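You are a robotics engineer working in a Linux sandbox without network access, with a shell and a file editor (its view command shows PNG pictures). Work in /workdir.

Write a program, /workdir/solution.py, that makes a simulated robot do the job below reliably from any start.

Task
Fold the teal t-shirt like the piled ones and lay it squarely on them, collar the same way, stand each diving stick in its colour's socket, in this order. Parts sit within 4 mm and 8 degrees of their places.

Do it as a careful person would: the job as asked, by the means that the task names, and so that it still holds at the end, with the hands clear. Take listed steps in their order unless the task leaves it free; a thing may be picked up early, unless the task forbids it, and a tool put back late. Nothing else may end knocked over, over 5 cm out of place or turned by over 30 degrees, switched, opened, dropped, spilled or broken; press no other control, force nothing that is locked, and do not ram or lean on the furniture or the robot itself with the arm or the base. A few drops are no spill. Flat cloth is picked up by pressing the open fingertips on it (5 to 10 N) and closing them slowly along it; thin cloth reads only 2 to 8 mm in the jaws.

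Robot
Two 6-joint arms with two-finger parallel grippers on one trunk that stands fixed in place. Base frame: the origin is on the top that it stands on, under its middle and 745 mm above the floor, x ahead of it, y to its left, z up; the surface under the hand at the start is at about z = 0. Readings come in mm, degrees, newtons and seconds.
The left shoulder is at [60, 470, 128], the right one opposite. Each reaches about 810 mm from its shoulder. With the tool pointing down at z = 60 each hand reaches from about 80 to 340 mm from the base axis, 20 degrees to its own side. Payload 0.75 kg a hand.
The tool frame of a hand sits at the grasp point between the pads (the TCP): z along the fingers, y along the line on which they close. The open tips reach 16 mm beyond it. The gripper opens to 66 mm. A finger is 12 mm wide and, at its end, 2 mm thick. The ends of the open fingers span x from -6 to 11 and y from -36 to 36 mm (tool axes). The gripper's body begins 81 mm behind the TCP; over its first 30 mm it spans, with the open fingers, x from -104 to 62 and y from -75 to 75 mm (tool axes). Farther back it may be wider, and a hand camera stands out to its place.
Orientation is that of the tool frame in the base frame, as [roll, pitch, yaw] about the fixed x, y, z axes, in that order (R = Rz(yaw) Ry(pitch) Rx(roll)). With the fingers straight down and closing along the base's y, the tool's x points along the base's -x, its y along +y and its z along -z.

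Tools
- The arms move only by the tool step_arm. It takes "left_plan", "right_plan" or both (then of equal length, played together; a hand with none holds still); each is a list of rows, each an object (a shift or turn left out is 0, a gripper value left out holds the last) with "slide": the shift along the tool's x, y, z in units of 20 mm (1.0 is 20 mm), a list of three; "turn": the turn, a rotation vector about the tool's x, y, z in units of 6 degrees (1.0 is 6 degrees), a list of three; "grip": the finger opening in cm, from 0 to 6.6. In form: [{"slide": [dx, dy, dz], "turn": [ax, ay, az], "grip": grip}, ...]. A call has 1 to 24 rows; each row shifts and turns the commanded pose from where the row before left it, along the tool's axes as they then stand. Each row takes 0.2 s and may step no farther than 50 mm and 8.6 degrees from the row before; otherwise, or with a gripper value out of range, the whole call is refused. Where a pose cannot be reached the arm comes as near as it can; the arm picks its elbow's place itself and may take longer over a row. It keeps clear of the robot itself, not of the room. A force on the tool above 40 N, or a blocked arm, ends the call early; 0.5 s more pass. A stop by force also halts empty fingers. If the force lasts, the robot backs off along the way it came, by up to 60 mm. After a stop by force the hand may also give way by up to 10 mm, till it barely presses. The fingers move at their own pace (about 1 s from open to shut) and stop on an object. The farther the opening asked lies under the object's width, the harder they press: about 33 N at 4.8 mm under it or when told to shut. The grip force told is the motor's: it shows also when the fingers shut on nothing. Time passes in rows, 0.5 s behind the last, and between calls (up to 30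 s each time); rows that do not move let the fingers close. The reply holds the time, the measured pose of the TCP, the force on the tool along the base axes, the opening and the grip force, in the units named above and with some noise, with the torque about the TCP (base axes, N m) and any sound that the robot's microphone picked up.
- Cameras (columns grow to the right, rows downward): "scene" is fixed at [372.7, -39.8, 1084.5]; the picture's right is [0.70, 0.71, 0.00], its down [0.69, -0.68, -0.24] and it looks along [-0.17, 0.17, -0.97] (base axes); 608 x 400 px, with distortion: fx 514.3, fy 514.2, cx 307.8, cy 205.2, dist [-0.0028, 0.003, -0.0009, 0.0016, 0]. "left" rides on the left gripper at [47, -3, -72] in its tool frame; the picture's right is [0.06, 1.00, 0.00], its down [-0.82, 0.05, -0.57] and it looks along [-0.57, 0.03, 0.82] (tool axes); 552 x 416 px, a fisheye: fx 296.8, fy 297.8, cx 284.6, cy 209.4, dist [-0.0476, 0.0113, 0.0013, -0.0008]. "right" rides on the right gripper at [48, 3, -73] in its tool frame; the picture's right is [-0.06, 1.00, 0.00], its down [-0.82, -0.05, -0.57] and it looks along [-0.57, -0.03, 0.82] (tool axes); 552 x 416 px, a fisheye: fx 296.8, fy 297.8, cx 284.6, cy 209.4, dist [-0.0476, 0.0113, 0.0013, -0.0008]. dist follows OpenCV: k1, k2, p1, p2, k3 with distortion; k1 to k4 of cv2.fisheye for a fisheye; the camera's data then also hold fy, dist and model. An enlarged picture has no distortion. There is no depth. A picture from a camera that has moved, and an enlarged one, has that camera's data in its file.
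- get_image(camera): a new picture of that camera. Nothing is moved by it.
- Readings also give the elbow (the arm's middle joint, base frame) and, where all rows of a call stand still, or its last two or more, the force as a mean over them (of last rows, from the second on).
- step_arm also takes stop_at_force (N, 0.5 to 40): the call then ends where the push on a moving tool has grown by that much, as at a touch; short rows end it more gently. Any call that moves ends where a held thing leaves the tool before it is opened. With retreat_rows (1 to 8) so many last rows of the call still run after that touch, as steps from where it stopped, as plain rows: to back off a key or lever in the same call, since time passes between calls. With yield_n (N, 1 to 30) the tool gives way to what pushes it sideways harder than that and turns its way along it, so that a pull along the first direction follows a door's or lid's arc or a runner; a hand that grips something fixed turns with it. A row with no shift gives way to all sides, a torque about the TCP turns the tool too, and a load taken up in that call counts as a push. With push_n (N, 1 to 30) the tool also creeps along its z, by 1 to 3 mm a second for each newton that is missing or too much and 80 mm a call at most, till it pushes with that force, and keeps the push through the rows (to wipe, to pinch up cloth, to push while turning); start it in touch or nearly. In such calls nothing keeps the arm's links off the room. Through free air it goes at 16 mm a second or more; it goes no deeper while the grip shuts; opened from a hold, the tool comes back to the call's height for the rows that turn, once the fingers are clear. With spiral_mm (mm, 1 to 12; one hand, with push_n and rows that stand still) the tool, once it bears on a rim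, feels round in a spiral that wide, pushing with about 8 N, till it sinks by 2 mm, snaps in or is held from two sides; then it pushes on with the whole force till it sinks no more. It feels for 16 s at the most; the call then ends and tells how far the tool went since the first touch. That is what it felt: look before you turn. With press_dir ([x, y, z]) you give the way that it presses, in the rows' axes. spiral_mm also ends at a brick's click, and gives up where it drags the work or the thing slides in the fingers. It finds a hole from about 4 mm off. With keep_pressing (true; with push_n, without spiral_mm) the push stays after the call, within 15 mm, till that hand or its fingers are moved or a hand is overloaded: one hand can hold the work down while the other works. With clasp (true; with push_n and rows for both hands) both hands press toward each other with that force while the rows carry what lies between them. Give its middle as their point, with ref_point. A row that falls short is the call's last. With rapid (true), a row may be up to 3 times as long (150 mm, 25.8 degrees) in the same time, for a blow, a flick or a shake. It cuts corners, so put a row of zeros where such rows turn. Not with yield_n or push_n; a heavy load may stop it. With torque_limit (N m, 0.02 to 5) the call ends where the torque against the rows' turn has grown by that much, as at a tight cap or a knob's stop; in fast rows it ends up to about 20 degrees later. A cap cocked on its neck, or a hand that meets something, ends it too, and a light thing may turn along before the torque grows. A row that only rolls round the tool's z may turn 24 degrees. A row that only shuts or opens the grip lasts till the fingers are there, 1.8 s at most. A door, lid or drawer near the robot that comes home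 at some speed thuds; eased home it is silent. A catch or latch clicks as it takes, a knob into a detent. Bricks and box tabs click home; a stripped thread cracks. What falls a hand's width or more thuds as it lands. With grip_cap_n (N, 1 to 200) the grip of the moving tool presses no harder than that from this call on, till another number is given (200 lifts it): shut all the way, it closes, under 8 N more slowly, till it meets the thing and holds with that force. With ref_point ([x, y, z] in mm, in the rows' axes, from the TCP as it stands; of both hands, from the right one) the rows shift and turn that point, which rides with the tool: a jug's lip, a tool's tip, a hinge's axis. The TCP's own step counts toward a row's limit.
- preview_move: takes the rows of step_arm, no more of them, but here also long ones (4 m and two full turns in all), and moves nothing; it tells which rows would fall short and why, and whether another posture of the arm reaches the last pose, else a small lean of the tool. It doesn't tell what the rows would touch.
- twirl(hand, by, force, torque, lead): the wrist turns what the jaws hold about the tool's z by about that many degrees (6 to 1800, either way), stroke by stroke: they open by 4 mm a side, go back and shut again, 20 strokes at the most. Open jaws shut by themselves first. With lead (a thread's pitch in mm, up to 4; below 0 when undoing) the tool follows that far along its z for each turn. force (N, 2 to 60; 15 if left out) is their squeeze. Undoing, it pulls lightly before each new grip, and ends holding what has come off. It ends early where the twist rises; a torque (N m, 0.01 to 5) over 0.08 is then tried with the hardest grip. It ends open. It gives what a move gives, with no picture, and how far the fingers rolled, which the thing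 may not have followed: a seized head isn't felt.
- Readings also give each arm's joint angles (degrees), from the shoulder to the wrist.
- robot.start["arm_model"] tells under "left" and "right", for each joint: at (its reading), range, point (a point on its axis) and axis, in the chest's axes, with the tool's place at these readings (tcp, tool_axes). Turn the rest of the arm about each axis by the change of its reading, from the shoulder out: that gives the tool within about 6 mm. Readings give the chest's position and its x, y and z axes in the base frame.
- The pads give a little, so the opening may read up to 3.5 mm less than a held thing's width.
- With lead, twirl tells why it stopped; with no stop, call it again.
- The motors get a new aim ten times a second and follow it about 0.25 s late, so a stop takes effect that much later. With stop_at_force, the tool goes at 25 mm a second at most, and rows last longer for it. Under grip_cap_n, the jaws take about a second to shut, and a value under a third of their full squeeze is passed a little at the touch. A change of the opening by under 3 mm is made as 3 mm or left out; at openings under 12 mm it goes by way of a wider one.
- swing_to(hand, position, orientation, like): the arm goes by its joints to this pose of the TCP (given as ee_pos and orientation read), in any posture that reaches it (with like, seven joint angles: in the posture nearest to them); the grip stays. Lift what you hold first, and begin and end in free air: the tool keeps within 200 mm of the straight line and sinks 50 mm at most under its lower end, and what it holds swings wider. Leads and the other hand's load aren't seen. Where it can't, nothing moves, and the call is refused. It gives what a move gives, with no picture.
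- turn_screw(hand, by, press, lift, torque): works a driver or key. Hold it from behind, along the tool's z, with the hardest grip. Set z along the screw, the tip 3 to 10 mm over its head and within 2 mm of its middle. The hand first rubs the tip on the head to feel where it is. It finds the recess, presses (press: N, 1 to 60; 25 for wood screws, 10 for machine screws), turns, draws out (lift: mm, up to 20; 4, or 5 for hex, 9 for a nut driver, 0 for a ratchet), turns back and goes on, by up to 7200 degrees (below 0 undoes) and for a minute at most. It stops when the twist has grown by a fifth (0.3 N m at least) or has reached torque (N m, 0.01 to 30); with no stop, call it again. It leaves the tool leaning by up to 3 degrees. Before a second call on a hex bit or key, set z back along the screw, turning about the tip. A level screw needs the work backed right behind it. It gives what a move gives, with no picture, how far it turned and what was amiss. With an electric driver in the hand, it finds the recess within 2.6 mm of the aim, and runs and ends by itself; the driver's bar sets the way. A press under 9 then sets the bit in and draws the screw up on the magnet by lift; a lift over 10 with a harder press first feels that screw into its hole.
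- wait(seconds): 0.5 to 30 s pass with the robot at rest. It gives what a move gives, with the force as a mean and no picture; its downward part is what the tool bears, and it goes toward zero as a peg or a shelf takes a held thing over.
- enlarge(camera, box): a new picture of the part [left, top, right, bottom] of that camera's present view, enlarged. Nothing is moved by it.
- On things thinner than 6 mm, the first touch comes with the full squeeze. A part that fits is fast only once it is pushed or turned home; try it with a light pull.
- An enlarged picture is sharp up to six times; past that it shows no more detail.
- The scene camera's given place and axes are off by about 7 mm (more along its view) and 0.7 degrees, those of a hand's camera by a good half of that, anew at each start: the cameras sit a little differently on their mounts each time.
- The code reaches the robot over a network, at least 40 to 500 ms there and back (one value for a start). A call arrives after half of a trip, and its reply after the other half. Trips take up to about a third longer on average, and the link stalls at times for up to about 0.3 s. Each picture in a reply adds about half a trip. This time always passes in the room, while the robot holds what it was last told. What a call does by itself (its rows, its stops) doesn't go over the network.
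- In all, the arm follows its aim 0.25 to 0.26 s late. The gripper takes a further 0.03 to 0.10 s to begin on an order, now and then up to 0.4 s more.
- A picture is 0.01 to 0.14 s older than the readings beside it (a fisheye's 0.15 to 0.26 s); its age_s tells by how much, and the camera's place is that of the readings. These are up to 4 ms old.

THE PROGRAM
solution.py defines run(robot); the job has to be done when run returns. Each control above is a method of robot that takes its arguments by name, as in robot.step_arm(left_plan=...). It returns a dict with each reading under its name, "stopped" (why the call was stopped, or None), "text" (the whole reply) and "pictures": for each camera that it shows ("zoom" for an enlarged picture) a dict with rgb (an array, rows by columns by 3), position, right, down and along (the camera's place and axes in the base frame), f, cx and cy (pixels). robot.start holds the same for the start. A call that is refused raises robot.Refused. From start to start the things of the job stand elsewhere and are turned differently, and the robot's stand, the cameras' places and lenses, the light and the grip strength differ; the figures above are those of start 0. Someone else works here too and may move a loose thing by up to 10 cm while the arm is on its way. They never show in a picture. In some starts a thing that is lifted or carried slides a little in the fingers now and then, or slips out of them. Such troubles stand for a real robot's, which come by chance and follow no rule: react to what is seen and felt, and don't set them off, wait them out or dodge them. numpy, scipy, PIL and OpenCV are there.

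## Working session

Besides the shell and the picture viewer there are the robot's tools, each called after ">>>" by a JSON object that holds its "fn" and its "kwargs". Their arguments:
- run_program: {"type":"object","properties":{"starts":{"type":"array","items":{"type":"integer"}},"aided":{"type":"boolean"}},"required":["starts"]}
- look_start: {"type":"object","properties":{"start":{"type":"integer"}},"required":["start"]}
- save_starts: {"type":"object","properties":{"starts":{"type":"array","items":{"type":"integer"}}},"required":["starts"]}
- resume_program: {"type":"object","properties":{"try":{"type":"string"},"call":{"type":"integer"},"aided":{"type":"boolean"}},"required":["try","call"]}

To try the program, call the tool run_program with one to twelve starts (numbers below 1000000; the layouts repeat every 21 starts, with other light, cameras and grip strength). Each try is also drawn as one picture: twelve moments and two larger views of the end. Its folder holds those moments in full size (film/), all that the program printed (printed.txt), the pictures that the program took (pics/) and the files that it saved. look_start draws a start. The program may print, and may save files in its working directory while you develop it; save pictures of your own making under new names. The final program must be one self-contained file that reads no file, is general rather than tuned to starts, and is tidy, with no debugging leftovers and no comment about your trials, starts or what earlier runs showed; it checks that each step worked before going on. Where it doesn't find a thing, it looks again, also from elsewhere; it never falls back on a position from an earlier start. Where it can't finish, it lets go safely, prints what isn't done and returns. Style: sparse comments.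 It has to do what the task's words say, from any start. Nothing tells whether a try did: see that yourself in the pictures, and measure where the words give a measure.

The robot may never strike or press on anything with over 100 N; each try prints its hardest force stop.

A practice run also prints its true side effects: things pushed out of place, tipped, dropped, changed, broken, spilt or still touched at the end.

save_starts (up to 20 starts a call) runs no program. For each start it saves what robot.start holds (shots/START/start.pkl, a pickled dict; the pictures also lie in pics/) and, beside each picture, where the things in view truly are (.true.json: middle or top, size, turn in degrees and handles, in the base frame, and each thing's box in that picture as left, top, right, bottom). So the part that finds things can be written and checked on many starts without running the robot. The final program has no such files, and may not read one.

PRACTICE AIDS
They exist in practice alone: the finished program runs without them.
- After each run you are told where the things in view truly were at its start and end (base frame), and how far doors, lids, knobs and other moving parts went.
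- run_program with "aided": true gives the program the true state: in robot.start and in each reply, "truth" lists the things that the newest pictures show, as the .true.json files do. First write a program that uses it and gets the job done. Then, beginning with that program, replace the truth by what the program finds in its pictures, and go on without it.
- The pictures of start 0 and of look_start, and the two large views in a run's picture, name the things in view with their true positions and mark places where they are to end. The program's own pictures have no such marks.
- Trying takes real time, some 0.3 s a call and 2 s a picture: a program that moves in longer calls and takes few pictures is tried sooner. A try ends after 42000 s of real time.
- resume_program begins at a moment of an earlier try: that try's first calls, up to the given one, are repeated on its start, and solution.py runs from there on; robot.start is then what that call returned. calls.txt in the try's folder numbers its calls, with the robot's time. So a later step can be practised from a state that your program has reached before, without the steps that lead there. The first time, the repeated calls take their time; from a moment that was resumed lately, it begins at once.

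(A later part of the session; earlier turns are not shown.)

```bash
cd /workdir/dev/src; cat e_shirt.py
```

```text
# ---------------------------------------------------------------- folding the shirt

LENGTH, HALF_WIDTH, DIAGONAL = 428.0, 150.0, 405.0
FOLD, HEM_FOLD, CREASE = 83.0, 72.0, 207.0
THIN_PINCH, THICK_PINCH = 26.0, 42.0
LEFT_GRIPS, STRETCH = ((13, 62), (388, 80)), 792.0


def roomiest(margins, xs, ys, angles):
    """The frame whose smallest margins are widest."""
    frames = (Frame((x, y), angle) for x, y, angle in itertools.product(xs, ys, angles))
    best = min(frames, key=lambda frame: np.exp(-np.hstack(margins(frame)) / 15).sum())  #D
    roomiest.margins = np.hstack(margins(best)).round().astype(int).tolist()  #D
    return best  #D
    return min(frames, key=lambda frame: np.exp(-np.hstack(margins(frame)) / 15).sum())  #F


def both(frame, s, w, z):
    """Places for the left and the right hand; s, w and z are each one number or one for each hand."""
    return [at(frame.place(*p[:2]), p[2]) for p in np.broadcast(s, w, z)]


class ShirtJob:
    """Spreads the shirt on its front, folds its sides and its lower half, and turns it over onto the pile."""

    def __init__(self, rig, marks):
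        self.rig, self.left, self.right = rig, rig.arms["left"], rig.arms["right"]
        rig.move(right=park(rig, "right"))
        self.pile = find_pile(rig)
        self.sticks = vec([p[:2] + (0, d) for p in marks.values() for d in (-60, 0, 60)])
        self.shirt = self.look([(330, -430), (330, -200)])
        self.edge = table_edge(self.shirt.views)
        self.lane = roomiest(self.lane_margins, range(90, 240, 10), range(-440, -100, 10), range(0, 31, 3))
        rig.log('lane', self.lane.origin, self.lane.angle, 'edge', self.edge, roomiest.margins)  #D
        self.bed = roomiest(self.bed_margins, range(360, 480, 10), range(-180, -40, 10), range(70, 91, 5))
        rig.log('bed', self.bed.origin, self.bed.angle, roomiest.margins)  #D
        self.slant = roomiest(self.slant_margins, range(200, 440, 15), range(-560, -300, 15), range(40, 81, 5))
        rig.log('slant', self.slant.origin, self.slant.angle, roomiest.margins)  #D
        self.hands = Hands(rig, self.pile, self.lane.place(270, 40), self.edge)
        self.lead, self.hem_corner, self.draws = None, None, 0

    def spare_reach(self, points):
        """How much farther the left hand could pinch; beside the pile it has to stay steep to clear it."""
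        ways = vec(points).reshape(-1, 2) - self.left.shoulder[:2]
        distances = norm(ways, axis=1)
        camera = self.left.shoulder[:2] + ways * (1 - 112 / distances)[:, None]
        return np.where(off_pile(self.pile, camera) < 20, 708, 746) - distances

    def lane_margins(self, lane):
        """The lane is where the shirt is folded: it starts in the middle of the hem and runs toward the collar."""
        corners = self.pile.places([(s, w) for s in (0, PILE_LENGTH) for w in (-PILE_WIDTH / 2, PILE_WIDTH / 2)])
        return (self.spare_reach(lane.places(LEFT_GRIPS)) + 5,
                (norm(lane.places([(5, -140), (5, -100), (5, -60)]) - self.right.shoulder[:2], axis=1).min() - 150) * 2,
                self.edge + vec(5, 30) - lane.places([(410, -60), (320, -230)])[:, 0],
                lane.local(corners)[:, 1].min() - HALF_WIDTH + 15,
                lane.local(self.sticks)[:, 1].min() - HALF_WIDTH,
                off_pile(self.pile, lane.places([(230, 195), (320, 230)])).min() / 2 + 45,
                660 - self.right.distance(lane.place(300, 220)),
                lane.place(20, 132)[0] - 85)

    def bed_margins(self, bed):
        """The bed is where the heap is drawn out into a long bundle: it starts at the bundle's head."""
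        head, tail = bed.places([(0, 0), (-410, 0)])
        return (self.spare_reach(head) + 10, off_pile(self.pile, head) - 20, norm(self.sticks - head, axis=1).min() - 25,
                self.edge - 130 - tail[0], self.edge - 50 - head[0], 45 - abs(head[0] - 380) / 5, 30 - head[1] / 10,
                bed.angle / 2)

    def slant_margins(self, slant):
        """The slant is where the shirt is laid by its diagonal: from a corner of the hem to a point of the neck."""
        neck, hem, hanging, sleeve, tail = slant.places([(DIAGONAL, 0), (124, 251), (0, 265), (420, 170), (-20, 0)])
        return (self.spare_reach([neck, hem]) - (-5, 15), off_pile(self.pile, [neck, hem]) - (25, 45),
                norm(hanging) - 160, norm(hem) - 120, self.right.distance(hanging) - 130, self.edge - 15 - neck[0],
                norm(self.sticks - neck, axis=1).min() - 30, off_pile(self.pile, sleeve) / 4 + 40,
                55 - abs(slant.angle - 26 - self.lane.angle) / 2, self.right.distance(tail) - 155)

    def look(self, spots=None):
        rig, aside = self.rig, (vec(250, 330, 280), aim(-40, 90), 66)
        if norm(rig.pose("left")[0] - aside[0]) > 40:
            rig.move(left=aside)
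        spots = self.lane.places([(60, 20), (300, 110), (280, -130)]) if spots is None else spots
        self.shirt = survey(rig, "right", spots, pick_shirt, 5, [(300, 0), (300, -620), (250, 200), (450, -300)])
        if self.shirt is None:
            raise Trouble("the teal t-shirt was not found")
        t = rig.truth.get('teal t-shirt')  #D
        if t: rig.log('   TRUE', vec(t['own_corners']).astype(int).tolist(), t['neck'], {k: v for k, v in t.items() if k not in ('own_corners', 'neck', 'name', 'corners', 'centre', 'box')})  #D
        return self.look_at_pile() if off_pile(self.pile, self.shirt.outline).max() < 60 else self.shirt

    def look_at_pile(self):
        self.rig.move(right=park(self.rig, "right"))
        spot = self.pile.place(PILE_LENGTH / 2, 0)
        self.shirt = survey(self.rig, "left", [spot], pick_shirt, PILE_TOP + 14) or self.shirt
        self.rig.move(left=(vec(250, 330, 280), aim(-40, 90), 66))
        return self.shirt

    def corners_toward(self, frame, way):
        """The shirt's left and right corner at its near (-1) or far (1) end."""
        return [self.shirt.farthest(vec(way, side) @ frame.axes) for side in (1, -1)]

    def neck_point(self, collar):
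        """The point of the neck from which the shirt comes to lie on its front."""
        self.draws = 0
        return collar.place(0, -NECK_POINT if face_up(self.shirt) else NECK_POINT)

    def draw_out(self):
        """Hang the shirt from a corner and lay it down lengthwise."""
        hands, shirt, bed = self.hands, self.shirt, self.bed
        collar = find_collar(shirt, 110, 2.7)
        lead, self.lead = self.lead if collar is None else self.neck_point(collar), None
        if lead is not None and abs(shirt.depth(lead)) < 35:
            peak = shirt.farthest(unit(lead - shirt.middle), norm(shirt.outline - lead, axis=1) < 45)
        else:
            peak = find_peak(shirt)
        out, tail = heading(peak - shirt.middle), bed.place(-410, 0)
        options = [hands.attitudes("right", [hands.spot(shirt, peak, 19) + UP * 6], [out + flip]) for flip in (0, 180)]
        frame = options[int(options[0][0] > options[1][0] + 8)][1][0]
        self.rig.log('DRAW OUT', peak, out, 'lead', lead, 'collar', find_collar.best, [round(o[0]) for o in options])  #D
        hands.pinch(shirt, {"right": (peak, out + 90)}, {"right": frame}, 55, 19)
        toward = self.right.toward(tail)
        hands.carry({"right": [(at(peak, 200), frame), (at(tail, 500), aim(toward, 10))]}, rest=2)
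        hands.carry({"right": [(at(tail, 430), aim(toward, 20)), (at(bed.place(-80, 0), 90), aim(bed.angle - 55, 55)),
                               (at(bed.origin, 30), aim(bed.angle - 45, 65))]}, stride=40)
        hands.release(["right"], 45)
        self.draws, self.lead = self.draws + 1, bed.place(20, 0)
        self.look(bed.places([(-100, 0), (-310, 0)]))

    def lay_by_diagonal(self):
        """Hang the bundle between its ends and lay it down sideways, which brings out the hem."""
        shirt = self.shirt
        head = shirt.farthest(bearing(self.bed.angle))
        tail = shirt.farthest(bearing(heading(shirt.middle - head) + 36))
        ends = vec([self.hands.spot(shirt, p, 14) for p in (head, tail)])
        span, across = min(norm(ends[0] - ends[1]) - 6, DIAGONAL + 10), heading(head - tail) + 90
        self.rig.log('DIAGONAL', head, tail, span)  #D
        spanned = lambda w, z: both(self.slant, (span, 0), w, z)
        self.hands.transport(shirt, {"left": (head, across), "right": (tail, across)},
                             [[ends + UP * 130, spanned(200, 330), spanned(265, 330)],
                              [spanned(265, 280), spanned(0, 25)]], 38, 14, 40)
        # Should the hem not show, the same end gets a second chance; after that the ends take turns.
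        self.lead, self.hem_corner = self.slant.place(span + 15 if self.draws == 1 else -15, 0), self.slant.place(-15, 0)
        self.look(self.slant.places([(100, 130), (320, 90)]))

    def lay_by_hem(self, hem):
        """Hang the shirt from the corners of its hem and lay it down in the lane."""
        along, depth = heading(hem[0] - hem[1]) - 90, THIN_PINCH / 2 - 2
        half = np.clip(norm(hem[0] - hem[1]) / 2 - depth, 128, 139)
        start = vec([at(self.shirt.inset(p, depth) + bearing(along) * 25, 90) for p in hem])
        self.rig.log('HEM', hem[0], hem[1], norm(hem[0] - hem[1]), 'half', half)  #D

        def spanned(s, z):
            places = vec(both(self.lane, s, (half, -half), z))
            way = self.left.shoulder - places[0]
            return places + at(unit(way[:2]), 0) * max(norm(way[:2]) - np.sqrt(STRETCH ** 2 - way[2] ** 2), 0)

        lifting = [spanned(s, z) for s, z in ((200, 300), (320, 430), (430, 445), (500, 430))]
        laying = [spanned(s, z) for s, z in ((500, 290), (420, 230), (80, 50), (18, 22))]
        self.hands.transport(self.shirt, {"left": (hem[0], along), "right": (hem[1], along)},
                             [[start] + lifting, laying], THIN_PINCH, depth, 40)
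        self.lead = None
        self.look()

    def fetch(self, corner):
        """The right hand draws a corner to where the left one can get at it."""
        to = corner + unit(self.lane.place(90, 230) - corner) * max(45 - self.spare_reach(corner)[0], 60)
        self.rig.log('FETCH', corner, to)  #D
        self.hands.transport(self.shirt, {"right": (corner, heading(to - corner) + 90)},
                             [[at(corner, 30), at(to, 28), at(to, 20)]], 36, 14, 35)
        self.look()

    def flat_frame(self, hem, skew):
        """The frame of a shirt that lies spread out, with the neck's points at s = LENGTH; else None."""
        middle, square = (hem[0] + hem[1]) / 2, heading(hem[0] - hem[1]) - 90
        collar = find_collar(self.shirt, 150, 4.6, Frame(middle + bearing(square) * (LENGTH - 10), square), 75, 18)
        self.rig.log('collar', collar and (collar.origin, collar.angle, norm(collar.origin - middle), heading(collar.origin - middle)), find_collar.best, 'square', square, 'area', self.shirt.area)  #D
        if collar is None or self.shirt.area < 112000 or norm(collar.origin - middle) < LENGTH - 48:
            return None
        axis = heading(collar.origin - middle)
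        if (max(abs(wrap(a - axis)) for a in (square, collar.angle)) > skew
                or abs(Frame(middle, axis).local(self.shirt.middle)[1]) > 26):
            return None
        angle = axis + wrap(collar.angle - axis) / 3
        return Frame(collar.origin - bearing(angle) * LENGTH, angle)

    def within_reach(self, body):
        return self.spare_reach(body.places(LEFT_GRIPS)).min() > min(self.spare_reach(self.lane.places(LEFT_GRIPS)).min(), 0) - 15

    def spread(self):
        """Returns the frame of the shirt once it lies flat on its front."""
        drapes = 0
        for _ in range(16):
            hem, self.hem_corner = find_hem(self.shirt, self.lane, self.hem_corner), None
            if drapes and self.shirt.area > 112000:
                hem = self.corners_toward(self.lane, -1)
            collar = find_collar(self.shirt, 110, 2.7) if drapes else None
            if collar is not None and abs(wrap(collar.angle - self.lane.angle)) > 45:
                hem = None
            body = hem and self.flat_frame(hem, 11 + 3 * drapes)
            if body: self.rig.log('  body', body.origin, body.angle, 'reach', self.spare_reach(body.places(LEFT_GRIPS)), 'face up', face_up(self.shirt))  #D
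            if body and face_up(self.shirt):
                hem, self.lead = None, self.neck_point(Frame(body.place(LENGTH, 0), body.angle))
            elif body and self.within_reach(body):
                return body
            self.check_time(100000)  #D
            try:
                if hem is None or drapes >= 3:
                    drapes = 0
                    self.draw_out()
                    self.lay_by_diagonal()
                elif (self.spare_reach(hem[0])[0] < -15
                      or not self.hands.gets_at("left", self.hands.spot(self.shirt, hem[0], 11), heading(hem[0] - hem[1]) - 90)):
                    self.fetch(hem[0])
                else:
                    drapes += 1
                    self.lay_by_hem(hem)
            except Upset as upset:  #D
                self.rig.log('UPSET', upset)  #D
            except Upset:  #F
                self.look()
        raise Trouble("the t-shirt could not be spread out")

    def check_time(self, area=np.inf):  #D
        if time.time() - self.rig.t0 > 3600 and self.shirt.area < area: raise Trouble('dev time')  #D

    def follow(self, body, radius=30, turn=18):
        """The body's frame, moved along with the collar."""
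        collar = find_collar(self.shirt, 75, 3.6, Frame(body.place(LENGTH, 0), body.angle), radius, turn)
        self.rig.log('  follow', collar and body.local(collar.origin), collar and collar.angle - body.angle, find_collar.best)  #D
        s, w = body.local(self.shirt.outline).T  #D
        self.rig.log('  sides', [(int(w[abs(s - x) < 8].max()), int(w[abs(s - x) < 8].min())) for x in range(15, 420, 48) if (abs(s - x) < 8).any()], 's', s.min(), s.max())  #D
        if collar is None:
            return body
        angle = collar.angle if abs(wrap(collar.angle - body.angle)) > 18 else body.angle
        return Frame(collar.origin - bearing(angle) * LENGTH, angle)

    def persist(self, step, body):
        """Carry out a step of the folding; it is tried again where the shirt has merely moved or been missed."""
        for _ in range(3):
            area, middle = self.shirt.area, self.shirt.middle
            try:
                return step(body)
            except Upset as upset:  #D
                self.rig.log('UPSET', upset)  #D
            except Upset:  #F
                shift = self.look().middle - middle
                body = self.follow(Frame(body.origin + shift * (norm(shift) > 30), body.angle), 50, 40)
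                if abs(self.shirt.area / area - 1) > 0.22:
                    break
        self.lead = self.neck_point(Frame(body.place(LENGTH, 0), body.angle))
        raise Upset("the folding came undone")

    def fold_in(self, body, side, edge, line, ahead, height):
        """Turn the cloth at a point of the edge over the line w = line."""
        depth = THIN_PINCH / 2 - 2
        s, w = body.local(self.hands.spot(self.shirt, edge, depth))
        free = max(side * (w - line) - THIN_PINCH / 2, 8)
        self.rig.log('FOLD', side, 'at', s, w, 'line', line, 'free', free)  #D
        arc = [at(body.place(max(s, 28) + ahead * (1 - share) / 2, line + side * free * share), z)
               for share, z in ((0.7, 14 + free / 2), (0, 14 + free * 0.75), (-0.7, height + free * 0.35), (-1, height))]
        self.hands.transport(self.shirt, {"right": (edge, body.angle - side * 90)}, [arc], THIN_PINCH, depth, 28, True)

    def fold_flaps(self, body, edges, lines, height, ahead=(0, 0)):
        folds = [fold for fold in zip((1, -1), edges, lines, ahead) if fold[0] * (body.local(fold[1])[1] - fold[2]) > 30]
        for fold in folds:
            self.fold_in(body, *fold, height - V['low'])
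        if folds:
            self.look(body.places([(95, 0), (325, 0)]))
            body = self.follow(body)
        return body

    def fold_sides(self, body):
        s, w = body.local(self.shirt.outline).T
        middle = np.clip((w[s < s.min() + 100].max() + w[s < s.min() + 100].min()) / 2, -10, 10)
        edges = [self.shirt.farthest(side * body.axes[1], np.abs(s - body.local(corner)[0] - first) < 6) if first else corner
                 for side, corner, first in zip((1, -1), self.corners_toward(body, -1), V['first'])]
        return self.fold_flaps(body, edges, (middle + V['line'][0], middle - V['line'][1]), 24)

    def fold_sleeves(self, body):
        among = np.abs(body.local(self.shirt.outline)[:, 0] - LENGTH + 135) < 22
        return self.fold_flaps(body, [self.shirt.farthest(side * body.axes[1], among) for side in (1, -1)], (FOLD, -FOLD), 28, V['ahead'])

    def tuck_in(self, body):
        return self.fold_flaps(body, [self.shirt.farthest(side * body.axes[1]) for side in (1, -1)], (FOLD, -FOLD), 28)

    def end_grips(self, frame, way, depth):
        """Grips at the shirt's near (-1) or far (1) end, and the s and w of the pinches."""
        s, w = frame.local(self.shirt.outline).T
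        end = w[way * s > (way * s).max() - 70]
        middle, apart = (end.max() + end.min()) / 2, np.clip(np.ptp(end) / 2 - 24, 52, 64)
        if np.ptp(end) < 115:
            raise Upset("the shirt's end is not square")
        edges = [self.shirt.farthest(way * frame.axes[0], np.abs(w - middle - side * apart) < 4) for side in (1, -1)]
        s, w = frame.local([self.hands.spot(self.shirt, edge, depth) for edge in edges]).T
        return {hand: (edge, frame.angle) for hand, edge in zip(("left", "right"), edges)}, s, w

    def draw_nearer(self, body, way, inward):
        """Where the left hand cannot get at an end, the right one draws it over by its side, that far from the end."""
        _, s, w = self.end_grips(body, way, 15)
        short = -self.spare_reach(body.place(s[0], w[0]))[0]
        if short > 5:
            among = np.abs(body.local(self.shirt.outline)[:, 0] - s[0] + way * inward) < 8
            edge = self.shirt.farthest(body.axes[1], among)
            to = self.hands.spot(self.shirt, edge, 13)[:2] + body.axes[1] * min(short + 20, 55)
            self.rig.log('NEARER', way, short)  #D
            self.hands.transport(self.shirt, {"right": (edge, body.angle + 90)}, [[at(to, 18), at(to, 16)]], 30, 13, 20)
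            self.look([body.place(CREASE + way * 110, 30)])

    def fold_half(self, body):
        way, opening = V['half'], THIN_PINCH + 4
        self.draw_nearer(body, way, 10)
        grips, s, w = self.end_grips(body, way, opening / 2 - 2)
        root = s - way * opening / 2
        run, shift = 2 * (CREASE - root), self.end_grips(body, -way, opening / 2)[2].mean() - w.mean()
        self.rig.log('HALF', s, w, 'to', root + run, 'shift', shift)  #D
        arc = [both(body, root + run * f, w + shift * f, 32 - V['low'] + abs(run.mean()) * z)
               for f, z in ((0.08, 0.12), (0.28, 0.31), (0.5, 0.38), (0.72, 0.31), (0.92, 0.13), (1, 0))]
        self.hands.transport(self.shirt, grips, [arc], opening, opening / 2 - 2, 35, True)
        self.look([body.place(CREASE - way * 110, 0)])
        return body

    def lay_on_pile(self, angle, way, bias=(0, 0)):
        """Hang the folded shirt from its collar's end, the near (-1) or far (1) one, and lay it on the pile."""
        frame, _, width = squared(self.shirt.outline, angle)
        extent = frame.local(self.shirt.outline)[:, 0]
        THICK_PINCH = V['over']  #D
        length, fold, depth = np.ptp(extent), extent.max() if way < 0 else extent.min(), THICK_PINCH / 2 - 3
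        self.rig.log('TRANSFER', 'size', length, width, 'angle', frame.angle - angle, 'bias', vec(bias))  #D
        if abs(length - PILE_LENGTH) > 50 or abs(width - PILE_WIDTH) > 50:
            raise Upset("the folded shirt is out of shape")
        grips, s, w = self.end_grips(frame, way, depth)
        free = np.abs(s - fold) - THICK_PINCH / 2
        onto = Frame(self.pile.place((PILE_LENGTH + length) / 2 + bias[0], bias[1]), self.pile.angle)
        self.rig.log('  grips', s, w, 'free', free)  #D
        top = PILE_TOP + free + 40
        lifting = [both(frame, s - way * back, w, z) for back, z in ((35, self.shirt.height + 70), (80, self.shirt.height + 160), (100, top))]
        laying = [both(onto, 12 * (1 - f) - free * f, w, PILE_TOP + 28 - V['low'] + (free - 28) * z)
                  for f, z in ((0, 1.0), (0.2, 0.76), (0.5, 0.48), (0.8, 0.2), (1, 0))]
        self.hands.transport(self.shirt, grips, [lifting + [both(onto, 15, w, top)], laying], THICK_PINCH, depth, 30, way > 0)
        self.look_at_pile()

    def turn_onto_pile(self, body):
        rig = self.rig
        self.draw_nearer(body, -V['half'], 75)
        rig.move(right=park(rig, "right"))
        self.pile = self.hands.pile = find_pile(rig, self.pile.place(PILE_LENGTH / 2, 0))
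        rig.move(left=(vec(250, 330, 280), aim(-40, 90), 66))
        self.lay_on_pile(body.angle, -V['half'])

    def judge(self):
        """Whether the shirt on the pile is well folded, whether it lies squarely, and how far its middle is off."""
        shirt, size = self.shirt, vec(PILE_LENGTH, PILE_WIDTH)
        frame = squared(shirt.outline, self.pile.angle)[0]
        own, placed = frame.local(shirt.outline), self.pile.local(shirt.outline) - (PILE_LENGTH / 2, 0)
        overhang = np.r_[placed.max(0), -placed.min(0)] - np.tile(size / 2, 2)
        collar = find_collar(shirt, 75, 4.0, Frame(frame.origin, frame.angle + 180), 45, 20)
        self.rig.log('RESULT', 'size', np.ptp(own, axis=0), 'overhang far,left,near,right', overhang, 'angle', frame.angle - self.pile.angle, 'collar', collar and frame.local(collar.origin), find_collar.best, 'face', face_up(shirt))  #D
        self.rig.log('   TRUE', self.rig.truth.get('teal t-shirt'), self.rig.truth.get('folded white t-shirt'))  #D
        for swing, slant in ((-50, 55), (0, 62)): look_at(self.rig, 'left', at(self.pile.place(115, 0), 55), 270, swing, slant, lowest=110); self.rig.log('oblique')  #D
        self.rig.move(left=(vec(250, 330, 280), aim(-40, 90), 66))  #D
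        neat = face_up(shirt) and (np.abs(np.ptp(own, axis=0) - size) < 27).all()
        square = overhang.max() < 15 and overhang.min() > -20 and abs(wrap(frame.angle - self.pile.angle)) < 6
        return neat, square, (placed.max(0) + placed.min(0)) / 2

    def square_up(self):
        """Lay the shirt on the pile anew until it lies squarely; tells whether it is done."""
        bias = vec(0, 0)
        for tries_left in (2, 1, 0):
            neat, square, off = self.judge()
            if not neat or square or not tries_left:
                return neat and square
            if time.time() - self.rig.t0 > 4500: raise Trouble('dev time')  #D
            bias = np.clip(bias - 0.7 * off, -25, 25)
            self.lay_on_pile(self.pile.angle, -1, bias)

    def run(self):
        for _ in range(3):
            try:
                body = self.spread()
                for step in (self.fold_sides, self.fold_sleeves, self.tuck_in, self.fold_half, self.turn_onto_pile):
                    body = self.persist(step, body)
                if self.square_up():
                    return
                self.lead = self.neck_point(Frame(self.pile.origin, self.pile.angle + 180))
            except Upset as upset:  #D
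                self.rig.log('UPSET', upset)  #D
            except Upset:  #F
                self.look()
            if time.time() - self.rig.t0 > 2200: raise Trouble('dev time')  #D
        raise Trouble("the t-shirt does not lie neatly on the pile")
```

```bash
cd /workdir; cat dev/src/z_main.py
```

```text
# ---------------------------------------------------------------- the job

def stand_clear(rig):
    """Open the fingers and take both hands out of the way."""
    for hand in ("right", "left"):
        p, frame = rig.pose(hand)
        if rig.width(hand) < 30:
            rig.grip([hand], 40, 1)
        rig.move(**{hand: [(at(p, max(p[2], 240)), frame), park(rig, hand)]})


def run(robot):
    rig, marks, shirt = Rig(robot), {}, None
    V.update(VARIANTS.get(int(os.getcwd().split('start')[-1]) % 21, {})); rig.log(V)  #D
    for part in ("t-shirt", "diving sticks"):
        try:
            marks = marks or calibrate(rig)
            if part == "t-shirt":
                shirt = ShirtJob(rig, marks)
                shirt.run()
            else:
                StickJob(rig, marks, shirt and shirt.pile).run()
        except (Trouble, robot.Refused) as trouble:
            rig.log('TROUBLE', trouble)  #D
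            print(f"Not done ({part}): {trouble}")
        except Exception as e:  #D
            import traceback; rig.log(traceback.format_exc()); print('EXC', repr(e)[:100], [(x.name, x.lineno) for x in traceback.extract_tb(e.__traceback__)][-2:])  #D
        stand_clear(rig)
    rig.log('END', [(n, t.get('centre'), t.get('tilt')) for n, t in rig.truth.items()])  #D


VARIANTS = {k: dict(half=h, comb=c, first=f, line=l, ahead=a, over=o) for k, (h, c, f, l, a, o) in {  #D
    0: (-1, 35, (40, 100), (70, 72), (0, 25), 42), 3: (1, 35, (100, 40), (72, 70), (25, 0), 42),  #D
    4: (-1, 0, (70, 70), (70, 70), (25, 25), 42), 5: (1, 35, (70, 70), (70, 70), (0, 0), 42),  #D
    7: (1, 35, (0, 70), (62, 72), (25, 25), 34), 10: (-1, 35, (70, 0), (72, 62), (25, 25), 34),  #D
    11: (1, 0, (100, 40), (72, 70), (0, 25), 42), 12: (-1, 35, (40, 100), (70, 72), (25, 0), 42),  #D
    13: (-1, 35, (70, 70), (74, 74), (0, 0), 34), 14: (1, 35, (70, 70), (74, 74), (25, 25), 34),  #D
    17: (1, 35, (130, 0), (74, 62), (0, 40), 42), 20: (-1, 35, (0, 130), (62, 74), (40, 0), 42)}.items()}  #D
```

```bash
cd /workdir/runs; for k in 105 109 112 115 118 119 125 110 122; do echo "=== $k"; awk '/HALF/{f=1} f' 016_start$k/log.txt | grep -E "HALF|TRANSFER|grips|shut|carried|UPSET|RESULT|STOP" | head -18 | cut -c1-170; done
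```

```text
=== 105
[137 t=239.4 r=2609] HALF [5.3, 8.4] [49.4, -57.0] to [393.7, 390.6] shift -1.1
[143 t=252.1 r=2744] shut l:[96, -113, 1] F[0, 2, 10] w2.9 g11.1 
[144 t=254.6 r=2818] shut r:[106, -215, 5] F[0, -4, 19] w7.2 g3.6 
[145 t=258.9 r=2961] carried l:[473, -89, 14] F[-16, 18, 1] w2.6 g11.1 r:[479, -202, 15] F[-17, -6, 2] w2.6 g24.6 
[155 t=282.1 r=3249] TRANSFER size 223.3 174.6 angle 3.5 bias [0.0, 0.0]
[155 t=282.1 r=3249]   grips [200.5, 186.6] [58.4, -58.8] free [180.7, 166.8]
[161 t=294.9 r=3379] shut l:[497, -91, 1] F[-6, 4, 6] w3.2 g3.1 
[162 t=297.3 r=3490] shut r:[508, -196, 4] F[5, 1, 8] w3.8 g6.8 
[164 t=303.7 r=3685] carried l:[311, 220, 258] F[9, -6, 5] w1.7 g24.7 r:[281, 103, 242] F[-10, -21, -11] w2.0 g2.9 
[165 t=306.7 r=3777] carried l:[121, 259, 65] F[1, 0, 5] w1.7 g25.4 r:[107, 142, 61] F[-2, -21, -2] w2.0 g3.0 
[171 t=320.5 r=3885] RESULT size [304.9, 207.8] overhang far,left,near,right [78.4, -3.5, -43.2, 61.5] angle -17.5 collar [-8.7, 1.2] 3.0505986 face False
[183 t=341.3 r=3944] shut l:[418, 439, 4] F[-1, 3, 12] w17.7 g24.9 
[209 t=383.6 r=4087] shut l:[511, 313, 1] F[-3, 2, 11] w17.7 g25.1 
[231 t=417.9 r=4215] shut l:[383, 267, 2] F[-6, 3, 8] w17.7 g25.4 
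[252 t=453.6 r=4340] shut l:[454, 193, 4] F[-4, 5, 13] w17.7 g25.1 
[273 t=485.8 r=4456] shut l:[473, 446, 4] F[-8, 0, 15] w17.7 g25.4 
[292 t=516.8 r=4567] shut l:[528, 479, 3] F[0, 2, 12] w17.7 g25.0 
=== 109
[136 t=271.9 r=3193] HALF [19.9, 40.7] [41.9, -70.6] to [379.1, 358.3] shift 10.7
[142 t=286.8 r=3324] shut l:[125, -128, 7] F[2, -7, 8] w2.7 g10.1 
[143 t=287.8 r=3356] shut r:[131, -234, 12] F[1, -1, 6] w29.7 g0.0 
[144 t=293.8 r=3498] shut again r:[130, -234, 10] F[0, 0, 4] w3.8 g7.3 
[146 t=300.6 r=3730] carried l:[462, -152, 14] F[-13, 17, 3] w2.7 g10.0 r:[440, -259, 24] F[-15, -3, 2] w3.5 g6.6 
[156 t=323.4 r=4063] shut r:[442, -111, 10] F[2, 0, 9] w8.1 g4.8 
[157 t=325.4 r=4146] carried r:[439, -77, 14] F[-13, -14, 0] w3.2 g20.7 
[167 t=343.9 r=4312] TRANSFER size 222.6 195.2 angle 8.0 bias [0.0, 0.0]
[167 t=343.9 r=4312]   grips [196.8, 177.9] [53.9, -55.1] free [178.1, 159.2]
[173 t=356.3 r=4429] shut l:[505, -119, 8] F[4, -4, 9] w3.0 g3.6 
[174 t=359.1 r=4513] shut r:[491, -223, 5] F[0, 1, 7] w3.5 g6.8 
[175 t=364.6 r=4632] carried l:[329, 170, 255] F[9, -8, 4] w0.8 g21.1 r:[333, 60, 235] F[-14, -16, -9] w3.5 g6.2 
[182 t=381.8 r=4926] UPSET the shirt slipped out of the fingers
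[195 t=403.4 r=4985] TRANSFER size 243.6 228.5 angle -0.5 bias [0.0, 0.0]
[195 t=403.4 r=4985]   grips [181.9, 202.3] [61.7, -65.8] free [172.8, 193.2]
[201 t=418.2 r=5110] shut l:[439, -62, 5] F[10, -6, 9] w4.3 g21.0 
[202 t=420.8 r=5184] shut r:[462, -179, 10] F[-2, -1, 10] w6.8 g7.8 
[203 t=425.9 r=5285] carried l:[336, 177, 250] F[11, -8, 6] w4.3 g21.0 r:[344, 49, 265] F[-11, -18, -10] w6.2 g6.2 
=== 112
[150 t=254.8 r=3140] HALF [399.6, 407.4] [68.1, -48.0] to [29.4, 21.6] shift -37.5
[156 t=266.4 r=3250] shut l:[508, -137, 8] F[7, -8, 9] w2.3 g22.3 
[157 t=269.2 r=3337] shut r:[532, -239, 20] F[2, 0, 10] w7.0 g5.7 
[158 t=273.6 r=3495] carried l:[148, -159, 21] F[0, 0, 4] w2.0 g21.6 r:[137, -288, 30] F[4, 6, 1] w3.2 g26.1 
[170 t=294.8 r=3749] TRANSFER size 219.6 188.7 angle -10.0 bias [0.0, 0.0]
[170 t=294.8 r=3749]   grips [27.6, 8.5] [66.8, -63.6] free [166.0, 185.0]
[176 t=306.7 r=3887] shut l:[144, -160, 4] F[3, -4, 9] w5.2 g7.2 
[177 t=309.3 r=3984] shut r:[107, -270, 14] F[2, 2, 14] w3.5 g14.2 
[179 t=313.4 r=4154] carried l:[166, -123, 77] F[-3, 8, -2] w4.3 g4.9 r:[147, -232, 28] F[-5, -2, 8] w2.6 g26.0 
[180 t=318.5 r=4327] carried l:[198, 145, 61] F[6, -10, -1] w4.3 g5.5 r:[170, 16, 59] F[2, 3, 12] w2.6 g26.4 
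[189 t=334.1 r=4470] RESULT size [207.3, 332.5] overhang far,left,near,right [-2.8, 8.4, -18.0, 147.2] angle 20.0 collar None 5.0049124 face False
[203 t=355.7 r=4537] shut l:[409, 386, 5] F[-2, 1, 13] w17.7 g26.0 
[204 t=357.6 r=4545] STOP l:[405, 386, 144] F[-1, 0, 1] w0.0 g18.2 stopped in row 4 (left hand): the held thing left the tool; the commanded pose is now the measured one
[213 t=370.4 r=4582] shut l:[419, 403, 6] F[-4, 1, 13] w17.7 g26.0 
[234 t=400.5 r=4684] shut l:[530, 136, 4] F[-7, 4, 10] w17.7 g26.2 
[255 t=431.6 r=4785] shut l:[403, 95, 5] F[-5, 6, 11] w17.7 g25.2 
[276 t=459.6 r=4882] shut l:[472, 141, 3] F[1, 1, 11] w17.7 g25.6 
[295 t=489.7 r=4982] shut l:[461, 262, 1] F[0, 0, 14] w17.7 g26.3 
=== 115
[166 t=265.2 r=3319] HALF [18.7, 6.6] [115.9, -7.5] to [380.3, 392.4] shift -34.8
[172 t=275.6 r=3422] shut l:[135, -237, 10] F[0, -19, 11] w3.0 g20.7 
[173 t=278.0 r=3498] shut r:[173, -344, 4] F[0, -1, 10] w2.6 g25.3 
[174 t=282.3 r=3634] carried l:[465, -95, 14] F[-18, 19, 2] w2.6 g20.8 r:[534, -208, 22] F[-20, -8, 0] w2.6 g25.0 
[186 t=301.1 r=3804] TRANSFER size 228.4 220.7 angle 4.5 bias [0.0, 0.0]
[186 t=301.1 r=3804]   grips [194.8, 191.5] [60.3, -64.6] free [178.6, 175.3]
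[192 t=311.7 r=3923] shut l:[486, -94, 9] F[11, -14, 9] w1.9 g19.6 
[193 t=314.7 r=4027] shut r:[550, -194, 1] F[6, 2, 10] w7.4 g3.8 
[194 t=319.3 r=4178] carried l:[338, 40, 248] F[10, -15, 5] w1.9 g19.5 r:[383, -71, 254] F[-9, -11, -7] w2.6 g23.4 
[195 t=321.9 r=4266] carried l:[163, -39, 77] F[1, -3, 5] w1.9 g19.4 r:[218, -151, 59] F[4, 8, -2] w2.6 g23.6 
[204 t=338.6 r=4482] RESULT size [367.7, 183.5] overhang far,left,near,right [118.8, -2.3, -30.2, 120.1] angle -30.0 collar [19.9, -33.2] 3.8520606 face False
[218 t=362.1 r=4548] shut l:[419, 168, 2] F[-6, 4, 13] w17.8 g26.1 
[239 t=391.9 r=4650] shut l:[526, 54, 3] F[4, -1, 8] w17.8 g26.4 
[262 t=424.9 r=4765] shut l:[420, 65, 3] F[-1, 0, 10] w17.8 g26.2 
[282 t=453.6 r=4865] shut l:[472, 99, 3] F[-2, 0, 8] w17.8 g25.7 
[303 t=486.5 r=4971] shut l:[468, 249, 5] F[-7, 4, 15] w17.8 g26.1 
[326 t=519.8 r=5089] shut l:[519, 239, 4] F[-10, 4, 13] w17.8 g25.8 
=== 118
[155 t=272.2 r=3289] HALF [21.5, 12.7] [67.7, -53.3] to [377.5, 386.3] shift -5.2
[161 t=284.8 r=3407] shut l:[118, -99, 5] F[4, -10, 9] w3.6 g9.5 
[162 t=287.3 r=3483] shut r:[111, -209, 3] F[2, 0, 12] w7.5 g3.9 
[163 t=291.6 r=3631] carried l:[464, -97, 19] F[1, 0, 5] w3.6 g8.9 r:[477, -220, 19] F[-15, -4, 1] w3.1 g28.8 
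[177 t=314.9 r=3809] TRANSFER size 224.8 195.9 angle 3.5 bias [0.0, 0.0]
[177 t=314.9 r=3809]   grips [201.8, 188.7] [57.2, -54.1] free [185.8, 172.7]
[183 t=325.9 r=3930] shut l:[505, -103, 10] F[-8, 5, 8] w2.7 g13.6 
[184 t=328.5 r=4029] shut r:[509, -204, 3] F[3, 1, 10] w6.3 g6.3 
[185 t=333.8 r=4189] carried l:[333, 162, 260] F[9, -8, 3] w2.4 g12.4 r:[304, 53, 235] F[10, 20, 7] w2.7 g33.7 
[186 t=336.9 r=4305] carried l:[129, 198, 69] F[1, 0, 5] w2.4 g12.8 r:[126, 87, 74] F[-2, -13, 0] w2.7 g33.3 
[193 t=353.4 r=4561] RESULT size [206.5, 229.3] overhang far,left,near,right [6.9, 23.7, -29.0, 17.2] angle -1.0 collar [-12.8, -9.6] 3.1867666 face False
[207 t=376.3 r=4628] shut l:[438, 343, 7] F[-3, 1, 12] w17.7 g33.1 
[226 t=405.7 r=4732] shut l:[517, 141, 6] F[-2, 2, 9] w17.5 g33.1 
[245 t=436.4 r=4828] shut l:[429, 153, 4] F[-1, 3, 14] w17.7 g32.8 
[268 t=472.0 r=4969] shut l:[478, 190, 7] F[-4, 2, 10] w17.7 g32.6 
[290 t=508.5 r=5137] shut l:[373, 151, 6] F[0, -5, 14] w17.5 g32.8 
[312 t=539.9 r=5259] shut l:[515, 305, 7] F[-4, 1, 10] w17.5 g32.8 
=== 119
[141 t=236.8 r=2806] HALF [412.6, 399.5] [58.0, -55.0] to [16.4, 29.5] shift -5.4
[147 t=248.6 r=2916] shut l:[525, -123, 6] F[4, -7, 8] w1.9 g30.7 
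[148 t=251.1 r=3006] shut r:[508, -226, 4] F[-7, -2, 9] w3.5 g31.3 
[149 t=255.3 r=3168] carried l:[132, -117, 26] F[0, -2, 3] w1.9 g30.8 r:[141, -233, 29] F[1, 5, 4] w3.5 g30.8 
[161 t=275.9 r=3373] TRANSFER size 224.6 203.3 angle -9.0 bias [0.0, 0.0]
[161 t=275.9 r=3373]   grips [10.1, 13.3] [55.8, -59.2] free [186.1, 182.9]
[167 t=287.3 r=3498] shut l:[126, -118, 6] F[0, 0, 9] w4.5 g8.6 
[168 t=288.9 r=3567] shut r:[102, -220, 4] F[-1, 0, 12] w33.3 g0.0 
[169 t=294.4 r=3781] shut again r:[105, -219, 3] F[3, -1, 7] w4.2 g9.0 
[171 t=300.9 r=3972] carried l:[383, 152, 257] F[6, -7, 1] w3.8 g6.8 r:[390, 44, 258] F[3, 4, 6] w3.8 g7.8 
[172 t=303.7 r=4068] carried l:[187, 140, 71] F[4, -6, 1] w3.8 g6.6 r:[194, 27, 49] F[6, 16, -2] w3.8 g7.9 
[179 t=317.4 r=4226] RESULT size [204.1, 304.2] overhang far,left,near,right [19.5, 22.6, -20.5, 90.9] angle 19.5 collar None 4.138195 face False
[193 t=338.6 r=4295] shut l:[398, 344, 5] F[-2, 2, 14] w17.6 g31.1 
[214 t=368.3 r=4418] shut l:[518, 103, 3] F[-2, 3, 9] w17.6 g30.9 
[232 t=395.6 r=4518] shut l:[420, 109, 0] F[-2, 0, 9] w17.6 g31.4 
[251 t=426.0 r=4632] shut l:[477, 117, 3] F[-6, 3, 11] w17.6 g31.1 
[273 t=460.3 r=4752] shut l:[460, 324, 4] F[-3, 3, 14] w17.6 g30.6 
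[294 t=490.9 r=4875] shut l:[510, 322, 4] F[-4, 3, 12] w17.6 g30.7 
=== 125
[138 t=274.9 r=3047] HALF [8.5, 16.8] [46.0, -71.5] to [390.5, 382.2] shift 19.7
[144 t=288.7 r=3174] shut l:[91, -120, 6] F[2, -2, 9] w3.0 g16.3 
[145 t=290.3 r=3231] shut r:[107, -226, 6] F[1, 0, 7] w30.0 g0.1 
[146 t=291.8 r=3285] shut again r:[107, -226, 6] F[1, -1, 5] w3.2 g32.8 
[147 t=296.4 r=3440] carried l:[468, -74, 17] F[-15, 17, 1] w1.9 g33.1 r:[466, -191, 25] F[-14, -6, 0] w3.2 g32.8 
[159 t=320.4 r=3664] TRANSFER size 219.6 181.4 angle -4.5 bias [0.0, 0.0]
[159 t=320.4 r=3664]   grips [193.1, 189.2] [50.2, -56.1] free [172.9, 168.9]
[165 t=334.9 r=3832] shut l:[494, -101, 3] F[0, -2, 9] w3.8 g7.6 
[166 t=337.5 r=3975] shut r:[486, -190, 9] F[6, 2, 7] w3.8 g8.3 
[168 t=346.6 r=4293] carried l:[308, 299, 254] F[8, -5, 3] w2.7 g4.8 r:[316, 189, 240] F[-10, -18, -3] w3.5 g6.3 
[169 t=349.9 r=4380] carried l:[118, 280, 64] F[5, -3, 2] w3.0 g5.3 r:[136, 175, 63] F[1, 6, 4] w3.2 g5.6 
[176 t=368.9 r=4547] RESULT size [215.5, 192.5] overhang far,left,near,right [26.1, 15.2, -40.8, -7.2] angle 6.5 collar None 6.297945 face False
[189 t=393.3 r=4614] shut l:[369, 398, 4] F[-3, -1, 11] w17.6 g32.7 
[212 t=435.7 r=4753] shut l:[467, 271, 4] F[-4, 1, 15] w17.6 g32.9 
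[234 t=476.9 r=4889] shut l:[361, 218, 6] F[-5, 3, 12] w17.6 g32.7 
[257 t=519.6 r=5044] shut l:[420, 256, 6] F[-8, 6, 16] w17.6 g32.6 
[281 t=563.8 r=5208] shut l:[408, 427, 5] F[-3, -1, 15] w17.6 g33.4 
[300 t=597.9 r=5315] shut l:[477, 458, 5] F[-2, -2, 14] w17.6 g33.2 
=== 110
[139 t=309.0 r=3585] HALF [419.3, 397.8] [53.6, -51.4] to [9.7, 31.2] shift 0.7
[145 t=324.1 r=3705] shut l:[490, -73, 2] F[-4, 6, 8] w1.3 g26.1 
[146 t=327.0 r=3796] shut r:[506, -176, 4] F[8, 3, 10] w1.8 g12.3 
[147 t=331.6 r=3941] carried l:[110, -218, 17] F[0, 20, 2] w1.1 g25.9 r:[162, -316, 29] F[2, 0, 4] w1.8 g12.0 
[157 t=353.6 r=4151] TRANSFER size 207.2 191.2 angle 8.0 bias [0.0, 0.0]
[157 t=353.6 r=4151]   grips [11.0, 34.9] [59.5, -46.1] free [163.7, 139.7]
[163 t=367.2 r=4328] shut l:[120, -233, 5] F[2, -2, 7] w0.0 g28.2 
[164 t=370.1 r=4438] shut r:[178, -307, 9] F[1, 2, 10] w6.6 g19.2 
[168 t=378.1 r=4769] shut l:[121, -227, 5] F[-1, 10, 5] w0.0 g24.6 
[172 t=386.2 r=5059] shut l:[129, -223, 10] F[-1, 6, 3] w0.0 g24.6 
[176 t=394.3 r=5308] UPSET the fingers did not take the cloth
[187 t=416.9 r=5366] TRANSFER size 206.4 188.2 angle -5.0 bias [0.0, 0.0]
[187 t=416.9 r=5366]   grips [18.8, 31.7] [58.4, -43.3] free [154.4, 141.5]
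[193 t=430.6 r=5477] shut l:[143, -206, 2] F[1, 8, 7] w4.2 g7.8 
[194 t=433.4 r=5576] shut r:[184, -296, 8] F[3, 2, 11] w7.3 g15.5 
[196 t=440.7 r=5893] carried l:[306, 192, 231] F[7, -7, 3] w4.0 g7.0 r:[342, 100, 208] F[-2, -3, 0] w6.2 g12.4 
[197 t=444.0 r=6047] carried l:[151, 127, 67] F[-1, -2, 4] w4.0 g6.5 r:[210, 37, 56] F[8, 16, 0] w6.2 g12.6 
[204 t=458.7 r=6189] RESULT size [196.4, 195.2] overhang far,left,near,right [14.4, -9.1, -47.2, 17.0] angle -6.0 collar [-1.1, -6.4] 3.6564894 face False
=== 122
[183 t=349.9 r=4309] HALF [404.6, 396.7] [52.7, -51.7] to [24.4, 32.3] shift 9.4
[189 t=365.0 r=4410] shut l:[491, -76, -1] F[-6, 6, 7] w1.9 g5.2 
[190 t=367.6 r=4480] shut r:[493, -176, 3] F[-4, -3, 8] w2.4 g24.9 
[191 t=372.1 r=4573] STOP l:[109, -82, 18] F[3, -11, -5] w0.2 g0.0 r:[122, -198, 31] F[-2, 1, -8] w2.4 g25.0 stopped in row 17 (left hand): the held thing left the tool; 
[191 t=372.1 r=4573] carried l:[109, -82, 18] F[3, -11, -5] w0.2 g0.0 r:[122, -198, 31] F[-2, 1, -8] w2.4 g25.0 stopped in row 17 (left hand): the held thing left the too
[195 t=379.5 r=4698] UPSET the shirt slipped out of the fingers
[202 t=393.7 r=4730] UPSET the folding came undone
[217 t=419.5 r=4799] shut l:[381, 418, 2] F[-1, -2, 12] w17.5 g33.0 
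[238 t=456.2 r=4907] shut l:[481, 262, 3] F[1, -3, 13] w17.5 g32.2 
[260 t=495.8 r=5045] shut l:[317, 158, 4] F[0, -4, 15] w17.5 g33.2 
[282 t=533.7 r=5164] shut l:[332, 367, 5] F[-3, 5, 17] w17.5 g32.7 
[304 t=571.5 r=5282] shut l:[428, 492, 4] F[-4, 2, 14] w17.5 g32.9 
[325 t=605.6 r=5376] shut l:[477, 487, 3] F[-6, 3, 15] w17.5 g33.0 
```

```bash
cd /workdir/runs/016_start105; ls | head -5; ls | wc -l; ls pics | head -8; ls pics | wc -l; ls film; sed -n 155,170p calls.txt | cut -c1-150
```

```text
calls.txt
film
film.png
log.txt
pics
97
000_left.json
000_left.png
000_right.json
000_right.png
000_scene.json
000_scene.png
003_left.json
003_left.png
164
00_0s.png
01_23s.png
02_63s.png
03_90s.png
04_115s.png
05_146s.png
06_183s.png
07_231s.png
08_291s.png
09_360s.png
10_449s.png
11_543s.png
155 282.1 s step_arm
156 285.9 s step_arm
157 286.1 s get_image
158 291.1 s step_arm
159 291.3 s get_image
160 292.4 s step_arm
161 294.9 s step_arm
162 297.3 s step_arm
163 302.8 s step_arm
164 303.7 s step_arm
165 306.7 s step_arm
166 308.0 s step_arm
167 309.4 s step_arm
168 313.5 s step_arm
169 318.8 s step_arm
170 318.9 s get_image
```

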